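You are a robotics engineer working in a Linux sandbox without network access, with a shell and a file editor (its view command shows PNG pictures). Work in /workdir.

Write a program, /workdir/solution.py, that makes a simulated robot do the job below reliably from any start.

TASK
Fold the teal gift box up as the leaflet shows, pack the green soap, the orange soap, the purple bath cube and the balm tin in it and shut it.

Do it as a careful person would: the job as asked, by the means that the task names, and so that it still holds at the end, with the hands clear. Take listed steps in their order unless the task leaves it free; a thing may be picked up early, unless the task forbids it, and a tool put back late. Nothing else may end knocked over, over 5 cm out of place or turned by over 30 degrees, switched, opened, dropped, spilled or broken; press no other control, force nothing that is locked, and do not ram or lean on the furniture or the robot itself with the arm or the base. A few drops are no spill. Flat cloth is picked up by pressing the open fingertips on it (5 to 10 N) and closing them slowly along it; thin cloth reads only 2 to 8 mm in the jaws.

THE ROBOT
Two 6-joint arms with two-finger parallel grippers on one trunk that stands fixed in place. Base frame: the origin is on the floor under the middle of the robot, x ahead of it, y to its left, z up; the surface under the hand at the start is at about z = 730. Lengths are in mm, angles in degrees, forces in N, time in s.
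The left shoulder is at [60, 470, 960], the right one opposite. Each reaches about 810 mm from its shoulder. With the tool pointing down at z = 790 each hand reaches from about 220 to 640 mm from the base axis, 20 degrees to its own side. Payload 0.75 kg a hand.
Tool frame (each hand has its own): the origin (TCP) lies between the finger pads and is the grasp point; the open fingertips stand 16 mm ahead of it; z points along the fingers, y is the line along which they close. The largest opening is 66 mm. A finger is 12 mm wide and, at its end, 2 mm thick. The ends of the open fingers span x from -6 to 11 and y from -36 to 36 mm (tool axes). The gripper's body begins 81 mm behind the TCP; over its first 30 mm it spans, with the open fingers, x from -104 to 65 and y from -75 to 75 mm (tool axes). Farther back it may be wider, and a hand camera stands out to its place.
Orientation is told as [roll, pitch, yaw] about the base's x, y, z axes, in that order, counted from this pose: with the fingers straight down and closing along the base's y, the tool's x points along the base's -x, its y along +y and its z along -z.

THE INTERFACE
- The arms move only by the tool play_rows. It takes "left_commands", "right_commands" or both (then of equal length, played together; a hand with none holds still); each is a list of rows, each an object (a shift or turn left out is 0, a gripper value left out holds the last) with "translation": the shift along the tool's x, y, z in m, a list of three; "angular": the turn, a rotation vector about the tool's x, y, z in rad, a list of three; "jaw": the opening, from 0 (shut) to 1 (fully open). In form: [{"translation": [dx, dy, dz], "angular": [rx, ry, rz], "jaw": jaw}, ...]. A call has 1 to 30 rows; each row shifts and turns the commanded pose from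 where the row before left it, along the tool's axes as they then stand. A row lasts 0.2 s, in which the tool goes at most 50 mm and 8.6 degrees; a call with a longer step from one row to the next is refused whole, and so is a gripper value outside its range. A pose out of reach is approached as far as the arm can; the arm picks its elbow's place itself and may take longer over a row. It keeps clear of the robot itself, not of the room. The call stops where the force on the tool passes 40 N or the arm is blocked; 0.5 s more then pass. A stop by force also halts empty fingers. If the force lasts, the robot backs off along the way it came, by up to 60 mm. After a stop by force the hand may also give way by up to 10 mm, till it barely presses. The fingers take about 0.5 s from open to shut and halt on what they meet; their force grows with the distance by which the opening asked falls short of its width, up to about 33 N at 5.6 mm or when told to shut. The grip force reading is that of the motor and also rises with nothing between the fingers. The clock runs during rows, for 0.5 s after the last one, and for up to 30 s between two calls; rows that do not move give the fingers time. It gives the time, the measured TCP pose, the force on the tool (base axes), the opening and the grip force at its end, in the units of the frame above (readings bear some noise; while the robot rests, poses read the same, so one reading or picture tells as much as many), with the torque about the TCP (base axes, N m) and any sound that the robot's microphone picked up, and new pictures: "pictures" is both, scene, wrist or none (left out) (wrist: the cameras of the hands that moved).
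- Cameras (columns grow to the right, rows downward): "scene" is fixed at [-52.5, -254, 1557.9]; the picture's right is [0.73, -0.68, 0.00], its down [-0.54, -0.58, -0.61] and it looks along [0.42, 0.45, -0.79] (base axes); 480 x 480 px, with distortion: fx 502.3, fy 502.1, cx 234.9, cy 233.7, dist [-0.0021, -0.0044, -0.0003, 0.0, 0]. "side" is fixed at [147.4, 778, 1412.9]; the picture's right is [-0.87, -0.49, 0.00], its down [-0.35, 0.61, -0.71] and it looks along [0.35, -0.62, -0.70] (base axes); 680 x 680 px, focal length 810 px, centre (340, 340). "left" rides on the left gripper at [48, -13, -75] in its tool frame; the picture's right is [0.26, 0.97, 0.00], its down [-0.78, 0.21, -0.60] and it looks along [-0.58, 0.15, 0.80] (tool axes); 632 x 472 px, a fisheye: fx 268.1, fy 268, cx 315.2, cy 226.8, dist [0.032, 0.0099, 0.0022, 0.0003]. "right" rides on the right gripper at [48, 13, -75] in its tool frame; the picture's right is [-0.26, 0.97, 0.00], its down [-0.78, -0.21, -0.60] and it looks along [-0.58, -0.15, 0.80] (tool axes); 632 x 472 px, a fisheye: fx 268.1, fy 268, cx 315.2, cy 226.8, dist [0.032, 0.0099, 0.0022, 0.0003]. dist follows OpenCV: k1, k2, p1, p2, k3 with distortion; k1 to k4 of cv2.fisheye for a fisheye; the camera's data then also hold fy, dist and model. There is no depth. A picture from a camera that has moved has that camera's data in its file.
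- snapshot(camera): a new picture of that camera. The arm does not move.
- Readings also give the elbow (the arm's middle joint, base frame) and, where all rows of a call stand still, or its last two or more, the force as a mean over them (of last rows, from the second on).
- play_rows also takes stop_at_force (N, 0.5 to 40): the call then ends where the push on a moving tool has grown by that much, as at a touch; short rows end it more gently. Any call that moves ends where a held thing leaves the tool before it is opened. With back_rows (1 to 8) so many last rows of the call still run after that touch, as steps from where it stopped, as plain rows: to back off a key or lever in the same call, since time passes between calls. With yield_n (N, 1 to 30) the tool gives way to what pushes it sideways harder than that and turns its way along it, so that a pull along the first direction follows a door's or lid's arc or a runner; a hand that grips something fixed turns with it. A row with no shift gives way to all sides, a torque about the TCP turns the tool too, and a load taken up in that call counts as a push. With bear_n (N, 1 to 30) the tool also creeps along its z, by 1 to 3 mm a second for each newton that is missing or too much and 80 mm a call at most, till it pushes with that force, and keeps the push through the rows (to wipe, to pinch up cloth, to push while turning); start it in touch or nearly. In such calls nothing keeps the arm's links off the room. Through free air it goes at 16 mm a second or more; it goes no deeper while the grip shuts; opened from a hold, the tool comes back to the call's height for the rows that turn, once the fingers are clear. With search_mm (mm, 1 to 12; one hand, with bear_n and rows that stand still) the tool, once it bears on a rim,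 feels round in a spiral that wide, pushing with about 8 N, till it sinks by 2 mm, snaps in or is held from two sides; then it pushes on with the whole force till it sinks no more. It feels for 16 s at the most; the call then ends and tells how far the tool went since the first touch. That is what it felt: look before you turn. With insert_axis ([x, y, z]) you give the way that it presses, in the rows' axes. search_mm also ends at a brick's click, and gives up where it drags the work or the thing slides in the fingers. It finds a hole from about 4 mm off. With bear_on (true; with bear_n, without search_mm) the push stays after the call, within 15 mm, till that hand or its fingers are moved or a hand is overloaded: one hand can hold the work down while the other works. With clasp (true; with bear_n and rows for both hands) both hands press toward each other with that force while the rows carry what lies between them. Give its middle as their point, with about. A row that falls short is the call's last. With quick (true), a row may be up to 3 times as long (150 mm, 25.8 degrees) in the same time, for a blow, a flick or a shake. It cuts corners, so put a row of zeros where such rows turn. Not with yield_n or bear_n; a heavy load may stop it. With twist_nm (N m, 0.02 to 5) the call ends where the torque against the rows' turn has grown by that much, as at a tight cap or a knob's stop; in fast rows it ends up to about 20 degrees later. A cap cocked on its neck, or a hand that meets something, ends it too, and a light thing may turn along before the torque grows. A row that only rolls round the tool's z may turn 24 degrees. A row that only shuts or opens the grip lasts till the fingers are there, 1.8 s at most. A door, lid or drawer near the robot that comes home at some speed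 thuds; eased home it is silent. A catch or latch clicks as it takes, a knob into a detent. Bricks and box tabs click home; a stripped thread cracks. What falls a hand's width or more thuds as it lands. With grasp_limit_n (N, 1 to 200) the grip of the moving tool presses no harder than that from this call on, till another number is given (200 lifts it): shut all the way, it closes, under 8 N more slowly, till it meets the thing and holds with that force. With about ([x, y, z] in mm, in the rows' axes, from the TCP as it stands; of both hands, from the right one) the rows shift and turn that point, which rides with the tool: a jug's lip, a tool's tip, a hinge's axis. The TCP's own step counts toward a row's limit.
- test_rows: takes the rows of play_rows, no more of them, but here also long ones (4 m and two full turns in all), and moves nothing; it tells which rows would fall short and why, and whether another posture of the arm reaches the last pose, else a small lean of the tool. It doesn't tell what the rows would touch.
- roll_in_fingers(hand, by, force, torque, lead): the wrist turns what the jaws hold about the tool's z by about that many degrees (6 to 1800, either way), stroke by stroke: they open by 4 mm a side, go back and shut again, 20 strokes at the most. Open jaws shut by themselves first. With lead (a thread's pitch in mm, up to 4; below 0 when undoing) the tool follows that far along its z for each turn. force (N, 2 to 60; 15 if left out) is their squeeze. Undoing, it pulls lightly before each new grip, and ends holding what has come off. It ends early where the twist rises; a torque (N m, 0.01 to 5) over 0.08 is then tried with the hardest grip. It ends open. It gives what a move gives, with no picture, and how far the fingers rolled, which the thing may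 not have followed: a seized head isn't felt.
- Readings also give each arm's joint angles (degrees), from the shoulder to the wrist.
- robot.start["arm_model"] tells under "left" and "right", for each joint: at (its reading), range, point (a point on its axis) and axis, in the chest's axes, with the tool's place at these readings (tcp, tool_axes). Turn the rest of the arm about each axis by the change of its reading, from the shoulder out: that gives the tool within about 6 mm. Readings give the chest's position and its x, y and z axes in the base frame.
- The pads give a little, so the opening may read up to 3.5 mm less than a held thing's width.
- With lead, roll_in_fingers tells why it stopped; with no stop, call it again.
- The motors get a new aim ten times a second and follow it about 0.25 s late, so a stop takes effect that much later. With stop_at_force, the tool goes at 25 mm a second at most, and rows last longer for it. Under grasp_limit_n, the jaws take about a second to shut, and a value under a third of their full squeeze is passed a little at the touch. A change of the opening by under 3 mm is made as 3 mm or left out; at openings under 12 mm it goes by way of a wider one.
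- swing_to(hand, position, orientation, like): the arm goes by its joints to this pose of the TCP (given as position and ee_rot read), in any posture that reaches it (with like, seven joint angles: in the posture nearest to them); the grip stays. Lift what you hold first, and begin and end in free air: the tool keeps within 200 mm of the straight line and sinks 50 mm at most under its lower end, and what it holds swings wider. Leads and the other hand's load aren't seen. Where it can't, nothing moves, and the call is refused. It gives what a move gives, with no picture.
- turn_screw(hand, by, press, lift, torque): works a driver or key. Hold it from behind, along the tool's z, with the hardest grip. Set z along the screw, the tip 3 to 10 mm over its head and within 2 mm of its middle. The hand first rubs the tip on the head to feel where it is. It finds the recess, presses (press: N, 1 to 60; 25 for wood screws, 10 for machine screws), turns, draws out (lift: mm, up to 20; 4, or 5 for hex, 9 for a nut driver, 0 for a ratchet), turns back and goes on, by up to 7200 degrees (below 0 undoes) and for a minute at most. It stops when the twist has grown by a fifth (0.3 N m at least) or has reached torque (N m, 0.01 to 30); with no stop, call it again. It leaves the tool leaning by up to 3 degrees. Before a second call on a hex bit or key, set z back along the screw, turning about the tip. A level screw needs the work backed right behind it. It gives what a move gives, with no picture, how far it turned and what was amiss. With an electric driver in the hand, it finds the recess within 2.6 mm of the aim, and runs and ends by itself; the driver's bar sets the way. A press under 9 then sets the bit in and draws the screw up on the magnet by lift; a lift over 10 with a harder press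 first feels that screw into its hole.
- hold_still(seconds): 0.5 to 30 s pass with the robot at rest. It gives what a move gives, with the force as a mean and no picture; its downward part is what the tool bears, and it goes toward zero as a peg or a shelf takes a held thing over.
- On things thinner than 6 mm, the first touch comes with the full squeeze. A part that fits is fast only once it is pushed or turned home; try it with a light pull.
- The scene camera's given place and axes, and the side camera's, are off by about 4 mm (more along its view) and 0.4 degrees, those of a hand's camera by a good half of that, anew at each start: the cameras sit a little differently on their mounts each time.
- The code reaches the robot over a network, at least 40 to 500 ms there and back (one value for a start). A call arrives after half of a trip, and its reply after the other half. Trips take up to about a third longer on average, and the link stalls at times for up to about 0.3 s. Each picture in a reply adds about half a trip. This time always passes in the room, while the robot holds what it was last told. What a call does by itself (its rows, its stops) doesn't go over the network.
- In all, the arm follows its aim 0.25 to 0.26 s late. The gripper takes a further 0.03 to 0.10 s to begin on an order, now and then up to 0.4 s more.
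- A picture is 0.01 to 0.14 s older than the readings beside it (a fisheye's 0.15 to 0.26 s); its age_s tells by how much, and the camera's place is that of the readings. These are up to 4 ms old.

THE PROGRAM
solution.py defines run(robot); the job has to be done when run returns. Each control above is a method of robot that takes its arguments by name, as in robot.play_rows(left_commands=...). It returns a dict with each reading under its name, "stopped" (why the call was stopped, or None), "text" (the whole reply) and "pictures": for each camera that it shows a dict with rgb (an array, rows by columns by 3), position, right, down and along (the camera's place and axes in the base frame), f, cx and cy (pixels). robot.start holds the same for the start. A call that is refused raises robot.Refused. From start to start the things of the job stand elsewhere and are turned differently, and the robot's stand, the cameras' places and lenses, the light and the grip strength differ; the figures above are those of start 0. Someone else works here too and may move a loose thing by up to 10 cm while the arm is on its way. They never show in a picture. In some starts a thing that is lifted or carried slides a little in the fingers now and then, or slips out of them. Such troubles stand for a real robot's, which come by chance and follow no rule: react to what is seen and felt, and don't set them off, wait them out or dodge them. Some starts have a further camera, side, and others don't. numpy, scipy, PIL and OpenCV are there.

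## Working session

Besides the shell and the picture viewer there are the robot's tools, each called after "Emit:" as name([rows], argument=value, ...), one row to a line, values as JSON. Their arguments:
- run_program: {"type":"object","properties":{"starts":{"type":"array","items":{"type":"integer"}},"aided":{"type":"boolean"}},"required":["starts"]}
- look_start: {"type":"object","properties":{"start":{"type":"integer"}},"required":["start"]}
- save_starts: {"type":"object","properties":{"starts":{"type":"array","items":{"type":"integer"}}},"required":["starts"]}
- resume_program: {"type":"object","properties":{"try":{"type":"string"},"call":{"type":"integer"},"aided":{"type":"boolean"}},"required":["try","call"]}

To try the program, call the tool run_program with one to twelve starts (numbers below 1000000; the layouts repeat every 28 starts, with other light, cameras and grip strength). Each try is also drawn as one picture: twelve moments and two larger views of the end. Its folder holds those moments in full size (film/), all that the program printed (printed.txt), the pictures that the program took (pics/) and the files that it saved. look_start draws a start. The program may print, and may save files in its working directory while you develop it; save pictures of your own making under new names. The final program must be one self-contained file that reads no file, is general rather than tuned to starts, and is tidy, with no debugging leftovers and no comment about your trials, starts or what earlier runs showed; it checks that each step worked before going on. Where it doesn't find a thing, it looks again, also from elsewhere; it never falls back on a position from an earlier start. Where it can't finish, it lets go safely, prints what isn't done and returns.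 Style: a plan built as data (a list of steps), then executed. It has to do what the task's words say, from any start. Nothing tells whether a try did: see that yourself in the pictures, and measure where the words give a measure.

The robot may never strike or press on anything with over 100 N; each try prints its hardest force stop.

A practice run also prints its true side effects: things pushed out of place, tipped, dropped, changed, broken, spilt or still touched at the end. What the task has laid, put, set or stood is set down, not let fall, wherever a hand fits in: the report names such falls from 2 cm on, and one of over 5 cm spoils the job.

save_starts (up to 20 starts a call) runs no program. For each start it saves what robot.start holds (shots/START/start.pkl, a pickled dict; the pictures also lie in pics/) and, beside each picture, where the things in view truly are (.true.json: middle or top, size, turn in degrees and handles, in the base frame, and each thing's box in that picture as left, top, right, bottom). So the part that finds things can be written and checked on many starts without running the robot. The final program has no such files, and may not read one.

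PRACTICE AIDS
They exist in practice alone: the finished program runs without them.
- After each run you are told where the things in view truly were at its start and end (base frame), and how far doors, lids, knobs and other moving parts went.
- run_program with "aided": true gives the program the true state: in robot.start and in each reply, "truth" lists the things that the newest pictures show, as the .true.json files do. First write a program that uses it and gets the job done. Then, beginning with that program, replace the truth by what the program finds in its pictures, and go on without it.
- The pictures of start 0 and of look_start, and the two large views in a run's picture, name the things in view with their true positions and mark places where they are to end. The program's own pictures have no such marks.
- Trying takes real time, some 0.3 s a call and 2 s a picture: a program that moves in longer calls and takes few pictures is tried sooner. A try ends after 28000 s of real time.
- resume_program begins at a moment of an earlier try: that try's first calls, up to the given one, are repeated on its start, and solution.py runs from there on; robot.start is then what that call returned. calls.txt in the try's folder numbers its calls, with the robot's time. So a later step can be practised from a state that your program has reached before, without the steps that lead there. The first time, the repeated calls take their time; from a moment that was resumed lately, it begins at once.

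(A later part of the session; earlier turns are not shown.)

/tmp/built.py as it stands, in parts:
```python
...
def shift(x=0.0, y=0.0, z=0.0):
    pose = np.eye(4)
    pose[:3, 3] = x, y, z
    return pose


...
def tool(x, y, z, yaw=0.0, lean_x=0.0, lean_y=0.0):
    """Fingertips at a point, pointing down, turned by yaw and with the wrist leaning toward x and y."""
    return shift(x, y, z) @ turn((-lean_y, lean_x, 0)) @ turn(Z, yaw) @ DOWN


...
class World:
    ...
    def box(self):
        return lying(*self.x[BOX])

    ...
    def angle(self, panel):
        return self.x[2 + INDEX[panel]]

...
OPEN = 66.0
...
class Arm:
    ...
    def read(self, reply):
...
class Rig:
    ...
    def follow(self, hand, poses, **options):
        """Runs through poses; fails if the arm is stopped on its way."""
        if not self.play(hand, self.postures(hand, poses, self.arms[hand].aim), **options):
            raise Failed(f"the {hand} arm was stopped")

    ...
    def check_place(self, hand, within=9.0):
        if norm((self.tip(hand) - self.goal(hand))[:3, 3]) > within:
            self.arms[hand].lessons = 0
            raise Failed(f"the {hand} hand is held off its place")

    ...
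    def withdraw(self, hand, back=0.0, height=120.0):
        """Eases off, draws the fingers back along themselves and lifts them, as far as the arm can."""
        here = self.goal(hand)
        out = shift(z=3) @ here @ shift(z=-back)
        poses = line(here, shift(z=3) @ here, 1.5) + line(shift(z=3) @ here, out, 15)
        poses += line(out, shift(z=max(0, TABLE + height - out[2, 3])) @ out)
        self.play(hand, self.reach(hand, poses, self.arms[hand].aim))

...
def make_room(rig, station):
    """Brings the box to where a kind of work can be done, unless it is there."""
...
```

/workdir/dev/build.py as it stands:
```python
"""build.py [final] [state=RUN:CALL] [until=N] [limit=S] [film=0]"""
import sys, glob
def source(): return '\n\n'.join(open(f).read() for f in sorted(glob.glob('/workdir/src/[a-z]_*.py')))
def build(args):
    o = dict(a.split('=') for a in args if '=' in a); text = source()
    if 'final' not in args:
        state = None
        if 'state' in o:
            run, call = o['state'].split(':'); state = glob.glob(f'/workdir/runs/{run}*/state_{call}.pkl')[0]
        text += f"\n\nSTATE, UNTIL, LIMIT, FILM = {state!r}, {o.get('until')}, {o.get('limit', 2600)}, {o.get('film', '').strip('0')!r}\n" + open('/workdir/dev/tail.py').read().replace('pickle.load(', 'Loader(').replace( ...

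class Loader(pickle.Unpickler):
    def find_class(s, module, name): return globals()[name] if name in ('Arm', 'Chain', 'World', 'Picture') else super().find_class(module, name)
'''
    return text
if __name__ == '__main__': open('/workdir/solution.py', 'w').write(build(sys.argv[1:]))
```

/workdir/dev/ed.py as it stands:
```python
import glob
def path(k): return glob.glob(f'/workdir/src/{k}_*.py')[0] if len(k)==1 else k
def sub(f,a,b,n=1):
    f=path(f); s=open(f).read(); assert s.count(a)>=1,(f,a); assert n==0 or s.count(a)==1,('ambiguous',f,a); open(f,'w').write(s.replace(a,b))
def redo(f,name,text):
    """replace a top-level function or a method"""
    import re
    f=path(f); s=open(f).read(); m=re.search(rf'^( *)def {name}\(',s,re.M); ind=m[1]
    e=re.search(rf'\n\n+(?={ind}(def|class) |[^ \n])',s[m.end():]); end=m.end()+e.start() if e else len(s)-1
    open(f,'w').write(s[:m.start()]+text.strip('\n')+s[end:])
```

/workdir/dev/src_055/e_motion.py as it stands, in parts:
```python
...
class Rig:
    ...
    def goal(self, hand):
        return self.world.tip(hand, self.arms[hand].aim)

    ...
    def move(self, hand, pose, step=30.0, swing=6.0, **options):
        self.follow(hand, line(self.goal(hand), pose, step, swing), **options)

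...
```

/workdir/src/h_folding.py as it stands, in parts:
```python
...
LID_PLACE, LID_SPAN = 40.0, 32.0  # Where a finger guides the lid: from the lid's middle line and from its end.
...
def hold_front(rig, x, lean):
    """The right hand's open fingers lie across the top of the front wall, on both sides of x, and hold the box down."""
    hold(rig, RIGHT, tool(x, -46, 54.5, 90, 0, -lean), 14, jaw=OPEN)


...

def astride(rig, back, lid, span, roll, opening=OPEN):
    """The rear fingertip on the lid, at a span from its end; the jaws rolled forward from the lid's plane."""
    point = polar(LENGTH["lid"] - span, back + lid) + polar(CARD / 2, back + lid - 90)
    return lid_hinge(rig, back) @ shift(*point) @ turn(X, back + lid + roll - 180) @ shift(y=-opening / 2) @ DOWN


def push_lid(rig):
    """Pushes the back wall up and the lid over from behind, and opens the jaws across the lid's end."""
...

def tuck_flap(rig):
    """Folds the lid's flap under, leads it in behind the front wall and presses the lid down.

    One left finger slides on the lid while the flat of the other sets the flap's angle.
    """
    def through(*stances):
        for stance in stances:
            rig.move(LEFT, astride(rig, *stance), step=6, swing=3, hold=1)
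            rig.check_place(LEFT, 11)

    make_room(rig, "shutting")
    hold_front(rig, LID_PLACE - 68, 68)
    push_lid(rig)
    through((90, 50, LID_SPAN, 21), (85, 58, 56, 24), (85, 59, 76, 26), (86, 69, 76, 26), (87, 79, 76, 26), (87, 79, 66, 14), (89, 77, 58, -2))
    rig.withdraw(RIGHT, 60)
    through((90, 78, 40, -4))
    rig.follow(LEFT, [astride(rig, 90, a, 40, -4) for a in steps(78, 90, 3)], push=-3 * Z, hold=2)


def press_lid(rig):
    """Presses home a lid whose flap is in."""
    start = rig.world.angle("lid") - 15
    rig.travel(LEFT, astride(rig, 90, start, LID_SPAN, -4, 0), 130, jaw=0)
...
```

```bash
cd /workdir; cat > /tmp/e1.py <<'EOF'
exec(open('dev/ed.py').read())
redo('h','tuck_flap','''
def tuck_flap(rig):
    """Folds the lid's flap under, leads it in behind the front wall and presses the lid down.

    One left finger slides on the lid while the flat of the other sets the flap's angle.
    """
    def through(*stances, press=0.0):
        way = np.vstack([np.linspace(a, b, 8)[1:] for a, b in zip(stances, stances[1:])])
        rig.follow(LEFT, [astride(rig, *stance) for stance in way], jaw=way[:, 4], push=-press * Z, finger=way[-1, 4] / 2, hold=1)
        rig.check_place(LEFT, 12)

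    across, meeting, folded = (90, 50, LID_SPAN, -4, OPEN), (90, 51, LID_SPAN, 21, OPEN), (86, 58, 73, 20, OPEN)
    inside, freed, shut = (87, 83, 73, 20, OPEN), (90, 81, 22, 14, 27), (90, 90, 22, -6, 27)
    make_room(rig, "shutting")
    hold_front(rig, LID_PLACE - 68, 68)
    push_lid(rig)
    through(across, meeting, (87, 56, 55, 22, OPEN), folded)
    through(folded, inside, press=2)
    through(inside, freed, press=2)
    rig.withdraw(RIGHT, 60)
    through(freed, shut, shut, press=4)
''')
sub('h', "tool(x, -46, 54.5, 90, 0, -lean), 14", "tool(x, -51, 54.5, 90, 0, -lean), 14")
sub('h', "def astride(rig, back, lid, span, roll, opening=OPEN):", "def astride(rig, back, lid, span, roll, opening):")
EOF
python3 /tmp/e1.py; python3 dev/build.py state=054_start18:645 film=tuck_flap,through limit=1400
```

```text
(no output)
```

Emit:
resume_program(try="054_start18", call=645, aided=true)

```text
start 18: the program ran to its end; ended at 1421 s after 41 calls; force stops 0; side effects: none; picture: runs/058_start18/film.png
truly, at the start (base frame, mm): teal gift box middle [340.0, 207.0, 731.0], turned -58.0 degrees; green soap middle [436.0, -104.0, 747.0], turned -112.0 degrees; teal gift box inside top [341.0, 208.0, 732.0], turned -58.0 degrees; orange soap middle [322.0, -144.0, 747.0], turned -119.0 degrees; purple bath cube middle [398.0, -181.0, 747.0], turned -110.0 degrees; balm tin middle [361.0, -67.0, 747.0], turned -116.0 degrees; bamboo soap board middle [379.0, -124.0, 734.0], turned -116.0 degrees; teal gift box right front ear middle [330.0, 61.0, 731.0], turned to -0.0 degrees (shut 90.0, open 0.0); teal gift box front wall middle [267.0, 161.0, 731.0], turned to -0.0 degrees (shut 90.0, open 0.0); teal gift box right side middle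 [403.0, 107.0, 731.0], turned to -0.0 degrees (shut 90.0, open 0.0); teal gift box wall top middle [242.0, 145.0, 731.0], turned to -0.0 degrees (shut 90.0, open 0.0); teal gift box inner wall middle [217.0, 129.0, 731.0], turned to -0.0 degrees (shut 90.0, open 0.0); teal gift box right back ear middle [475.0, 154.0, 731.0], turned to 0.0 degrees (shut 90.0, open 0.0); teal gift box back wall middle [413.0, 254.0, 731.0], turned to -0.0 degrees (shut 90.0, open 0.0); teal gift box left front ear middle [204.0, 260.0, 731.0], turned to -0.0 degrees (shut 90.0, open 0.0); teal gift box left side middle [276.0, 307.0, 731.0], turned to -0.0 degrees (shut 90.0, open 0.0)
truly, at the end (base frame, mm): teal gift box middle [341.0, 183.0, 731.0], turned 0.0 degrees; green soap middle [312.0, 170.0, 741.0], turned -91.0 degrees; teal gift box inside top [341.0, 184.0, 732.0], turned 0.0 degrees; orange soap middle [371.0, 164.0, 741.0], turned 88.0 degrees; teal gift box lid flap middle [342.0, 259.0, 891.0], turned to 70.3 degrees (shut 90.0, open 0.0); teal gift box lid middle [342.0, 280.0, 827.0], turned to 42.1 degrees (shut 90.0, open 0.0); teal gift box left lid wing middle [254.0, 260.0, 830.0], turned to 89.5 degrees (shut 90.0, open 0.0); teal gift box right lid wing middle [429.0, 259.0, 830.0], turned to 89.6 degrees (shut 90.0, open 0.0); teal gift box left back ear middle [279.0, 241.0, 758.0], turned to 88.6 degrees (shut 90.0, open 0.0); teal gift box back wall middle [342.0, 261.0, 751.0], turned to 47.3 degrees (shut 90.0, open 0.0); teal gift box left side middle [250.0, 183.0, 758.0], turned to 89.5 degrees (shut 90.0, open 0.0); teal gift box wall top middle [341.0, 125.0, 785.0], turned to 92.2 degrees (shut 90.0, open 0.0); teal gift box inner wall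 middle [341.0, 128.0, 758.0], turned to 87.0 degrees (shut 90.0, open 0.0); teal gift box left front ear middle [279.0, 126.0, 758.0], turned to 89.6 degrees (shut 90.0, open 0.0); teal gift box right side middle [432.0, 182.0, 758.0], turned to 89.7 degrees (shut 90.0, open 0.0); teal gift box front wall middle [341.0, 123.0, 758.0], turned to 89.5 degrees (shut 90.0, open 0.0)
truly, parts that move: teal gift box right front ear turns from 90 (shut) to 0 (open) degrees: -0 at the start, -0 to 89.6 on the way, 89.6 at the end; teal gift box front wall turns from 90 (shut) to 0 (open) degrees: -0 at the start, -0 to 90.6 on the way, 89.5 at the end; teal gift box right side turns from 90 (shut) to 0 (open) degrees: -0 at the start, -0 to 89.8 on the way, 89.7 at the end; teal gift box wall top turns from 90 (shut) to 0 (open) degrees: -0 at the start, -0 to 93.4 on the way, 92.2 at the end; teal gift box inner wall turns from 90 (shut) to 0 (open) degrees: -0 at the start, -0 to 90.2 on the way, 87 at the end; teal gift box right back ear turns from 90 (shut) to 0 (open) degrees: 0 at the start, 0 to 97.2 on the way, 87.9 at the end; teal gift box back wall turns from 90 (shut) to 0 (open) degrees: -0 at the start, -0 to 90.5 on the way, 47.3 at the end; teal gift box left front ear turns from 90 (shut) to 0 (open) degrees: -0 at the start, -0 to 89.6 on the way, 89.6 at the end
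shut the lid: the left hand is held off its place
time limit
```

```bash
cd /workdir; sed -n 20,80p runs/058_start18/trace.txt | cut -c1-200
```

```text
663 t1369 R tuck_flap>hold_front>hold:1118 1 [-28 -51  95][  1 -68  89] e[ 0  0 -2] F[-4 -6  3] w66.0
664 t1371 R hold_front>hold>settle:940 6 [-29 -51  61][  0 -68  90] e[-1  0 -2] F[-5 -8  5] w66.0
665 t1373 R tuck_flap>hold_front>hold:1120 3 [-29 -49  59][ -1 -68  91] e[-1  2  4] F[ -6 -11  11] w65.6
666 t1374 R tuck_flap>hold_front>hold:1121 3 [-29 -49  59][ -1 -68  91] e[0 2 4] F[-1 -3 20] w65.6
667 t1378 L tuck_flap>push_lid>travel:900 16 [ 38 238  74][-50   0   0] e[-2  0 -1] F[-2  0  4] w0.0
668 t1380 L shut_lid>tuck_flap>push_lid:1750 5 [ 40 194  86][-50   0   0] e[0 0 0] F[ 8  2 -7] w0.0
669 t1382 L shut_lid>tuck_flap>push_lid:1754 8 [ 40 114 140][-50   0   0] e[0 0 0] F[ 3  1 -7] w0.0
670 t1384 L shut_lid>tuck_flap>push_lid:1754 8 [ 39  39 137][-48   0   0] e[-1  1 -1] F[-8  4  3] w0.0
671 t1387 L shut_lid>tuck_flap>push_lid:1754 8 [ 39  -1 105][-44   0   0] e[-1  0 -1] F[-8  4  3] w0.0
672 t1389 L shut_lid>tuck_flap>push_lid:1757 7 [ 40 -23 126][-44   0   0] e[ 0  1 -2] F[-1  1 -6] w66.0
673 t1394 L shut_lid>tuck_flap>through:1767 22 [40 -3 89][-16   0   0] e[ 0 -3  3] F[ 9 -8 -1] w66.0
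674 t1394    film shut_lid>tuck_flap>through:1767 lid=60 flap=108 ([337.0, 185.0, 731.0], 1.0, 0)
675 t1397 L shut_lid>tuck_flap>through:1767 8 [ 40 -12  58][9 0 0] e[ 0 -4  3] F[-7  5  5] w66.0
676 t1397    film shut_lid>tuck_flap>through:1767 lid=81 flap=113 ([337.0, 185.0, 731.0], 1.0, 0)
677 t1400 L shut_lid>tuck_flap>through:1767 8 [ 44 -23  65][ 8  1 -1] e[ 4 20 -2] F[-13  26  13] w53.0
678 t1400    film shut_lid>tuck_flap>through:1767 rbe=97 wt=93 lid=73 flap=124 ([341.0, 182.0, 731.0], 0.0, 0)
678 t1400 FAILED Failed('the left hand is held off its place') ['shut_lid:1797', 'tuck_flap:1777', 'through:1768', 'check_place:855']
679 t1401 L regain>let_go:2040 3 [ 44 -24  65][ 8  1 -1] e[ 0 -1  0] F[-4  3 -2] w66.0
680 t1403 L regain>let_go>withdraw:908 7 [ 44 -26 157][ 8  1 -2] e[ 0  0 -2] F[ 0  1 -6] w66.0
681 t1405 R regain>let_go:2040 3 [-25 -51  59][  0 -68  90] e[0 0 0] F[-2 -3  1] w66.0
682 t1407 R regain>let_go>withdraw:908 7 [-25 -74 159][ -1 -68  90] e[0 0 0] F[ 5  9 -6] w66.0
683 t1411 L regain>park:894 15 [ -6 247 200][ 0  0 -1] e[2 1 0] F[2 1 5] w66.0
684 t1417 R regain>park:894 28 [ -37 -474  202][ 0  0 -1] e[0 0 3] F[ 5  4 -2] w66.0
685 t1420 L regain>inspect>travel:900 8 [-34 100 222][ 0  0 -1] e[-2  1 -1] F[-6  5 -3] w66.0
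686 t1420    look l regain>inspect:1089 0.92  rbe=87 lbe=86/89 bw=49/47 lid=39/42 flap=74/70 rlw=90 llw=91 @346 181 -0 moved[ 4.4 -3.7 -1.2] err[ 4.8 -2.4 -0.5]
686 t1420 ## shut the lid | rbe=87 lbe=86/89 bw=49/47 lid=39/42 flap=74/70 rlw=90 llw=91 @346 181 -0
686 t1420 ## end rbe=87 lbe=86/89 bw=49/47 lid=39/42 flap=74/70 rlw=90 llw=91 @346 181 -0
```

```bash
cd /workdir; cat > /tmp/e1.py <<'EOF'
exec(open('dev/ed.py').read())
redo('h','tuck_flap','''
def tuck_flap(rig):
    """Folds the lid's flap under, leads it in behind the front wall and presses the lid down.

    One left finger lies on the lid while the flat of the other sets the flap's angle.
    """
    def through(*stances, press=0.0):
        way = np.vstack([np.linspace(a, b, 8)[1:] for a, b in zip(stances, stances[1:])])
        rig.follow(LEFT, [astride(rig, *stance) for stance in way], jaw=way[:, 4], push=-press * Z, finger=way[-1, 4] / 2, hold=1)
        rig.check_place(LEFT, 12)

    across, meeting, folded = (90, 50, LID_SPAN, -4, OPEN), (90, 51, LID_SPAN, 21, OPEN), (86, 58, 63, 22, 55)
    inside, freed, shut = (87, 83, 63, 21, 55), (89, 83, 60, -2, OPEN), (90, 91, 59, -6, OPEN)
    make_room(rig, "shutting")
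    hold_front(rig, LID_PLACE - 68, 68)
    push_lid(rig)
    through(across, meeting, (87, 56, 50, 24, 60), folded)
    through(folded, inside, press=1)
    through(inside, (88, 83, 61, 13, OPEN), freed, press=2)
    rig.withdraw(RIGHT, 60)
    through(freed, shut, shut, press=7)
''')
EOF
python3 /tmp/e1.py; python3 dev/build.py state=054_start18:645 film=tuck_flap,through limit=1400
```

```text
(no output)
```

Emit:
resume_program(try="054_start18", call=645, aided=true)

```text
start 18: the program ran to its end; ended at 1433 s after 46 calls; force stops 0; side effects: none; picture: runs/059_start18/film.png
truly, at the start (base frame, mm): teal gift box middle [340.0, 207.0, 731.0], turned -58.0 degrees; green soap middle [436.0, -104.0, 747.0], turned -112.0 degrees; teal gift box inside top [341.0, 208.0, 732.0], turned -58.0 degrees; orange soap middle [322.0, -144.0, 747.0], turned -119.0 degrees; purple bath cube middle [398.0, -181.0, 747.0], turned -110.0 degrees; balm tin middle [361.0, -67.0, 747.0], turned -116.0 degrees; bamboo soap board middle [379.0, -124.0, 734.0], turned -116.0 degrees; teal gift box right front ear middle [330.0, 61.0, 731.0], turned to -0.0 degrees (shut 90.0, open 0.0); teal gift box front wall middle [267.0, 161.0, 731.0], turned to -0.0 degrees (shut 90.0, open 0.0); teal gift box right side middle [403.0, 107.0, 731.0], turned to -0.0 degrees (shut 90.0, open 0.0); teal gift box wall top middle [242.0, 145.0, 731.0], turned to -0.0 degrees (shut 90.0, open 0.0); teal gift box inner wall middle [217.0, 129.0, 731.0], turned to -0.0 degrees (shut 90.0, open 0.0); teal gift box right back ear middle [475.0, 154.0, 731.0], turned to 0.0 degrees (shut 90.0, open 0.0); teal gift box back wall middle [413.0, 254.0, 731.0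], turned to -0.0 degrees (shut 90.0, open 0.0); teal gift box left front ear middle [204.0, 260.0, 731.0], turned to -0.0 degrees (shut 90.0, open 0.0); teal gift box left side middle [276.0, 307.0, 731.0], turned to -0.0 degrees (shut 90.0, open 0.0)
truly, at the end (base frame, mm): teal gift box middle [336.0, 181.0, 731.0], turned 1.0 degrees; teal gift box inside top [336.0, 182.0, 732.0], turned 1.0 degrees; teal gift box left lid wing middle [248.0, 182.0, 765.0], turned to 89.4 degrees (shut 90.0, open 0.0); teal gift box wall top middle [337.0, 123.0, 785.0], turned to 94.5 degrees (shut 90.0, open 0.0); teal gift box lid middle [336.0, 186.0, 785.0], turned to 92.5 degrees (shut 90.0, open 0.0); teal gift box left front ear middle [275.0, 123.0, 758.0], turned to 89.6 degrees (shut 90.0, open 0.0); teal gift box left side middle [245.0, 180.0, 758.0], turned to 89.7 degrees (shut 90.0, open 0.0); teal gift box lid flap middle [337.0, 129.0, 761.0], turned to 87.3 degrees (shut 90.0, open 0.0); teal gift box inner wall middle [337.0, 126.0, 758.0], turned to 84.7 degrees (shut 90.0, open 0.0); teal gift box front wall middle [337.0, 121.0, 758.0], turned to 89.5 degrees (shut 90.0, open 0.0); teal gift box left back ear middle [273.0, 237.0, 758.0], turned to 89.5 degrees (shut 90.0, open 0.0); teal gift box back wall middle [335.0, 241.0, 758.0], turned to 87.8 degrees (shut 90.0, open 0.0); teal gift box right lid wing middle [424.0, 184.0, 765.0], turned to 89.5 degrees (shut 90.0, open 0.0); teal gift box right side middle [427.0, 182.0, 758.0], turned to 89.7 degrees (shut 90.0, open 0.0); bamboo soap board middle [380.0, -124.0, 734.0], turned -116.0 degrees
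truly, parts that move: teal gift box right front ear turns from 90 (shut) to 0 (open) degrees: -0 at the start, -0 to 89.6 on the way, 89.6 at the end; teal gift box front wall turns from 90 (shut) to 0 (open) degrees: -0 at the start, -0 to 90.5 on the way, 89.5 at the end; teal gift box right side turns from 90 (shut) to 0 (open) degrees: -0 at the start, -0 to 89.7 on the way, 89.7 at the end; teal gift box wall top turns from 90 (shut) to 0 (open) degrees: -0 at the start, -0 to 95.6 on the way, 94.5 at the end; teal gift box inner wall turns from 90 (shut) to 0 (open) degrees: -0 at the start, -0 to 90.3 on the way, 84.7 at the end; teal gift box right back ear turns from 90 (shut) to 0 (open) degrees: 0 at the start, 0 to 90.1 on the way, 89.5 at the end; teal gift box back wall turns from 90 (shut) to 0 (open) degrees: -0 at the start, -0 to 90.5 on the way, 87.8 at the end; teal gift box left front ear turns from 90 (shut) to 0 (open) degrees: -0 at the start, -0 to 89.6 on the way, 89.6 at the end
The box is folded, packed and shut.
```

```bash
cd /workdir; sed -n 29,80p runs/059_start18/trace.txt | cut -c1-200
```

```text
672 t1388 L shut_lid>tuck_flap>push_lid:1757 7 [ 39 -24 126][-44   0   0] e[-1  1 -3] F[-1  2 -7] w66.0
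673 t1393 L shut_lid>tuck_flap>through:1767 22 [39 -7 95][-15   0   0] e[-1 -5  5] F[ 7 -9  0] w55.1
674 t1393    film shut_lid>tuck_flap>through:1767 wt=93 lid=60 flap=108 ([336.0, 183.0, 731.0], 1.0, 0)
675 t1396 L shut_lid>tuck_flap>through:1767 8 [ 39 -18  61][10 -1  0] e[-1 -5  3] F[-5  4  5] w55.4
676 t1396    film shut_lid>tuck_flap>through:1767 wt=93 lid=81 flap=113 ([336.0, 183.0, 731.0], 1.0, 0)
677 t1400 L shut_lid>tuck_flap>through:1767 15 [ 39 -23  70][-10   0   0] e[-1  0  2] F[ 5 -4  6] w64.9
678 t1400    film shut_lid>tuck_flap>through:1767 wt=96 iw=85 lid=79 flap=127 ([336.0, 183.0, 731.0], 1.0, 0)
679 t1403 R shut_lid>tuck_flap>withdraw:908 9 [ -27 -107  118][  0 -68  90] e[ 1  0 -1] F[ 7  8 -7] w66.0
680 t1407 L shut_lid>tuck_flap>through:1767 15 [ 37 -24  55][-5  1  0] e[-3  2 -1] F[-9  9 11] w64.9
681 t1407    film shut_lid>tuck_flap>through:1767 wt=94 iw=85 lid=93 ([336.0, 181.0, 731.0], 1.0, 0)
682 t1410 L shut_lid>withdraw:908 9 [ 39 -26 212][-5  0  0] e[-1  0 -2] F[-1  0 -6] w64.6
684 t1414    film shut_lid>wait:861 wt=94 iw=85 lid=92 ([336.0, 181.0, 731.0], 1.0, 0)
685 t1422 R hover>travel>park:894 29 [ -36 -471  202][ 0  0 -1] e[1 1 2] F[ 6  6 -1] w66.0
686 t1424 L shut_lid>hover>travel:900 6 [ 47 -51 213][ 0  0 -1] e[-1  0 -1] F[-8 11 -4] w64.6
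688 t1427 L shut_lid>inspect>travel:900 7 [-31 -61 159][ 0  0 -1] e[ 1 -1  0] F[  8 -11  -2] w64.6
689 t1427    look l shut_lid>inspect:1089 0.79  rbe=87 lbe=86/90 bw=88 lid=91/92 flap=88~3 rlw=90 llw=91 @341 178 0 moved[ 0.5 -4.5 -0.4] err[ 5.  -3.2 -0.6]
690 t1432 L shut_lid>inspect>travel:900 17 [-81 -28 160][  0   0 -90] e[0 0 0] F[ 3 -6 -1] w64.6
691 t1432    look l shut_lid>inspect:1089 0.84  rbe=87 lbe=86/90 bw=86/88 lid=95/92 flap=88~3 rlw=90 llw=91 @342 180 1 moved[1.4 2.2 0.1] err[ 6.4 -1.1 -0.5]
691 t1432 ## end rbe=87 lbe=86/90 bw=86/88 lid=95/92 flap=88~3 rlw=90 llw=91 @342 180 1
```

```bash
cd /workdir; cat > /tmp/e1.py <<'EOF'
exec(open('dev/ed.py').read())
sub('h', "inside, freed, shut = (87, 83, 63, 21, 55), (89, 83, 60, -2, OPEN), (90, 91, 59, -6, OPEN)", "inside, freed, shut = (87, 80, 61, 21, 55), (89, 83, 59, -2, OPEN), (90, 91, 59, -6, OPEN)")
sub('h', """    through(inside, (88, 83, 61, 13, OPEN), freed, press=2)
    rig.withdraw(RIGHT, 60)
""", """    rig.move(RIGHT, shift(*-40 * rig.world.box()[:3, 1] + 12 * Z) @ rig.goal(RIGHT), step=10, push=0 * Z)
    through(inside, (88, 81, 60, 13, OPEN), freed, press=2)
""")
sub('h', """    through(freed, shut, shut, press=7)
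""", """    through(freed, shut, shut, press=7)
    rig.withdraw(RIGHT, 30)
""")
sub('h', "tool(x, -51, 54.5, 90, 0, -lean), 14", "tool(x, -51, 54.5, 90, 0, -lean), 12")
EOF
python3 /tmp/e1.py; grep -n "def withdraw" -A8 src/e_motion.py
```

```text
266:    def withdraw(self, hand, back=0.0, height=120.0):
267-        """Eases off, draws the fingers back along themselves and lifts them, as far as the arm can."""
268-        here = self.goal(hand)
269-        out = shift(z=3) @ here @ shift(z=-back)
270-        poses = line(here, shift(z=3) @ here, 1.5) + line(shift(z=3) @ here, out, 15)
271-        poses += line(out, shift(z=max(0, TABLE + height - out[2, 3])) @ out)
272-        self.play(hand, self.reach(hand, poses, self.arms[hand].aim))
273-
274-    def picture(self, hand):
```

```bash
cd /workdir; cat > /tmp/e1.py <<'EOF'
exec(open('dev/ed.py').read())
sub('h', """    rig.move(RIGHT, shift(*-40 * rig.world.box()[:3, 1] + 12 * Z) @ rig.goal(RIGHT), step=10, push=0 * Z)
""", """    rig.withdraw(RIGHT, 45, 90)
""")
sub('h', """    through(freed, shut, shut, press=7)
    rig.withdraw(RIGHT, 30)
""", """    through(freed, shut, shut, press=7)
""")
EOF
python3 /tmp/e1.py; python3 dev/build.py state=054_start18:645 film=tuck_flap,through limit=1400
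```

```text
(no output)
```

Emit:
resume_program(try="054_start18", call=645, aided=true)

```text
start 18: the program ran to its end; ended at 1433 s after 46 calls; force stops 0; side effects: none; picture: runs/060_start18/film.png
truly, at the start (base frame, mm): teal gift box middle [340.0, 207.0, 731.0], turned -58.0 degrees; green soap middle [436.0, -104.0, 747.0], turned -112.0 degrees; teal gift box inside top [341.0, 208.0, 732.0], turned -58.0 degrees; orange soap middle [322.0, -144.0, 747.0], turned -119.0 degrees; purple bath cube middle [398.0, -181.0, 747.0], turned -110.0 degrees; balm tin middle [361.0, -67.0, 747.0], turned -116.0 degrees; bamboo soap board middle [379.0, -124.0, 734.0], turned -116.0 degrees; teal gift box right front ear middle [330.0, 61.0, 731.0], turned to -0.0 degrees (shut 90.0, open 0.0); teal gift box front wall middle [267.0, 161.0, 731.0], turned to -0.0 degrees (shut 90.0, open 0.0); teal gift box right side middle [403.0, 107.0, 731.0], turned to -0.0 degrees (shut 90.0, open 0.0); teal gift box wall top middle [242.0, 145.0, 731.0], turned to -0.0 degrees (shut 90.0, open 0.0); teal gift box inner wall middle [217.0, 129.0, 731.0], turned to -0.0 degrees (shut 90.0, open 0.0); teal gift box right back ear middle [475.0, 154.0, 731.0], turned to 0.0 degrees (shut 90.0, open 0.0); teal gift box back wall middle [413.0, 254.0, 731.0], turned to -0.0 degrees (shut 90.0, open 0.0); teal gift box left front ear middle [204.0, 260.0, 731.0], turned to -0.0 degrees (shut 90.0, open 0.0); teal gift box left side middle [276.0, 307.0, 731.0], turned to -0.0 degrees (shut 90.0, open 0.0)
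truly, at the end (base frame, mm): teal gift box middle [336.0, 186.0, 731.0], turned 2.0 degrees; teal gift box inside top [336.0, 187.0, 732.0], turned 2.0 degrees; teal gift box left lid wing middle [248.0, 186.0, 764.0], turned to 89.6 degrees (shut 90.0, open 0.0); teal gift box wall top middle [338.0, 128.0, 785.0], turned to 88.7 degrees (shut 90.0, open 0.0); teal gift box lid middle [336.0, 191.0, 784.0], turned to 93.4 degrees (shut 90.0, open 0.0); teal gift box left front ear middle [276.0, 126.0, 758.0], turned to 89.6 degrees (shut 90.0, open 0.0); teal gift box left side middle [245.0, 183.0, 758.0], turned to 89.6 degrees (shut 90.0, open 0.0); teal gift box lid flap middle [338.0, 134.0, 760.0], turned to 86.5 degrees (shut 90.0, open 0.0); teal gift box inner wall middle [338.0, 131.0, 759.0], turned to 90.5 degrees (shut 90.0, open 0.0); teal gift box front wall middle [338.0, 126.0, 758.0], turned to 89.5 degrees (shut 90.0, open 0.0); teal gift box left back ear middle [272.0, 241.0, 758.0], turned to 89.5 degrees (shut 90.0, open 0.0); teal gift box back wall middle [334.0, 246.0, 758.0], turned to 87.8 degrees (shut 90.0, open 0.0); teal gift box right lid wing middle [424.0, 191.0, 764.0], turned to 89.6 degrees (shut 90.0, open 0.0); teal gift box right side middle [427.0, 188.0, 758.0], turned to 89.8 degrees (shut 90.0, open 0.0); bamboo soap board middle [380.0, -124.0, 734.0], turned -116.0 degrees
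truly, parts that move: teal gift box right front ear turns from 90 (shut) to 0 (open) degrees: -0 at the start, -0 to 89.6 on the way, 89.6 at the end; teal gift box front wall turns from 90 (shut) to 0 (open) degrees: -0 at the start, -0 to 90.5 on the way, 89.5 at the end; teal gift box right side turns from 90 (shut) to 0 (open) degrees: -0 at the start, -0 to 89.8 on the way, 89.8 at the end; teal gift box wall top turns from 90 (shut) to 0 (open) degrees: -0 at the start, -0 to 90.2 on the way, 88.7 at the end; teal gift box inner wall turns from 90 (shut) to 0 (open) degrees: -0 at the start, -0 to 90.5 on the way, 90.5 at the end; teal gift box right back ear turns from 90 (shut) to 0 (open) degrees: 0 at the start, 0 to 90.1 on the way, 89.5 at the end; teal gift box back wall turns from 90 (shut) to 0 (open) degrees: -0 at the start, -0 to 90.5 on the way, 87.8 at the end; teal gift box left front ear turns from 90 (shut) to 0 (open) degrees: -0 at the start, -0 to 89.6 on the way, 89.6 at the end
The box is folded, packed and shut.
```

```bash
cd /workdir; sed -n 29,80p runs/060_start18/trace.txt | cut -c1-200
```

```text
672 t1388 L shut_lid>tuck_flap>push_lid:1757 7 [ 38 -24 126][-44   1   0] e[-2  1 -3] F[ 0  3 -7] w66.0
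673 t1394 L shut_lid>tuck_flap>through:1767 22 [39 -6 94][-15   0   0] e[-1 -4  5] F[ 8 -9 -1] w55.1
674 t1394    film shut_lid>tuck_flap>through:1767 lid=60 flap=108 ([336.0, 183.0, 731.0], 1.0, 0)
675 t1396 L shut_lid>tuck_flap>through:1767 8 [ 39 -18  65][7 0 0] e[-1 -4  3] F[-5  5  4] w55.4
676 t1396    film shut_lid>tuck_flap>through:1767 lid=79 flap=112 ([336.0, 183.0, 731.0], 1.0, 0)
677 t1399 R shut_lid>tuck_flap>withdraw:908 7 [-27 -93  87][  0 -68  90] e[ 1  0 -2] F[ 5  9 -8] w66.0
678 t1402 L shut_lid>tuck_flap>through:1767 15 [ 38 -22  63][-9  1  0] e[-2  2 -5] F[ 9 -8 -4] w66.0
679 t1402    film shut_lid>tuck_flap>through:1767 flap=92 ([336.0, 186.0, 731.0], 2.0, 0)
680 t1406 L shut_lid>tuck_flap>through:1767 15 [ 37 -24  55][-4  0  0] e[-3  2 -2] F[-8  9 11] w66.0
681 t1406    film shut_lid>tuck_flap>through:1767 lid=93 ([336.0, 186.0, 731.0], 2.0, 0)
682 t1409 L shut_lid>withdraw:908 9 [ 38 -26 212][-5  0  0] e[-2  0 -2] F[-1  0 -6] w66.0
684 t1414    film shut_lid>wait:861 lid=93 ([336.0, 186.0, 731.0], 2.0, 0)
685 t1422 R hover>travel>park:894 30 [ -37 -472  200][ 0  0 -1] e[ 1 -1  1] F[8 6 0] w66.0
686 t1423 L shut_lid>hover>travel:900 6 [ 47 -50 213][ 0  0 -1] e[-1  1 -1] F[-10  11  -3] w66.0
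688 t1427 L shut_lid>inspect>travel:900 7 [-32 -61 160][ 0  0 -1] e[0 0 0] F[  8 -11  -1] w66.0
689 t1427    look l shut_lid>inspect:1089 0.74  rbe=87 lbe=86/90 bw=88 lid=91/93 flap=88~3 rlw=90 llw=91 @341 183 2 moved[0.8 1.3 0.6] err[ 5.3 -2.9 -0.5]
690 t1432 L shut_lid>inspect>travel:900 17 [-82 -28 160][  0   0 -92] e[-1  0  1] F[  7 -10  -1] w66.0
691 t1432    look l shut_lid>inspect:1089 0.80  rbe=87 lbe=86/90 bw=87 lid=93 flap=88~3 rlw=90 llw=91 @342 184 2 moved[ 0.3  0.9 -0. ] err[ 5.7 -2.  -0.5]
691 t1432 ## end rbe=87 lbe=86/90 bw=87 lid=93 flap=88~3 rlw=90 llw=91 @342 184 2
```

```bash
cd /workdir; python3 - <<'EOF'
exec(open('dev/ed.py').read())
sub('h', "through(freed, shut, shut, press=7)", "through(freed, shut, shut, press=6)")
EOF
python3 dev/build.py film=through,swing_lid; cp -r src dev/src_061
```

```text
(no output)
```

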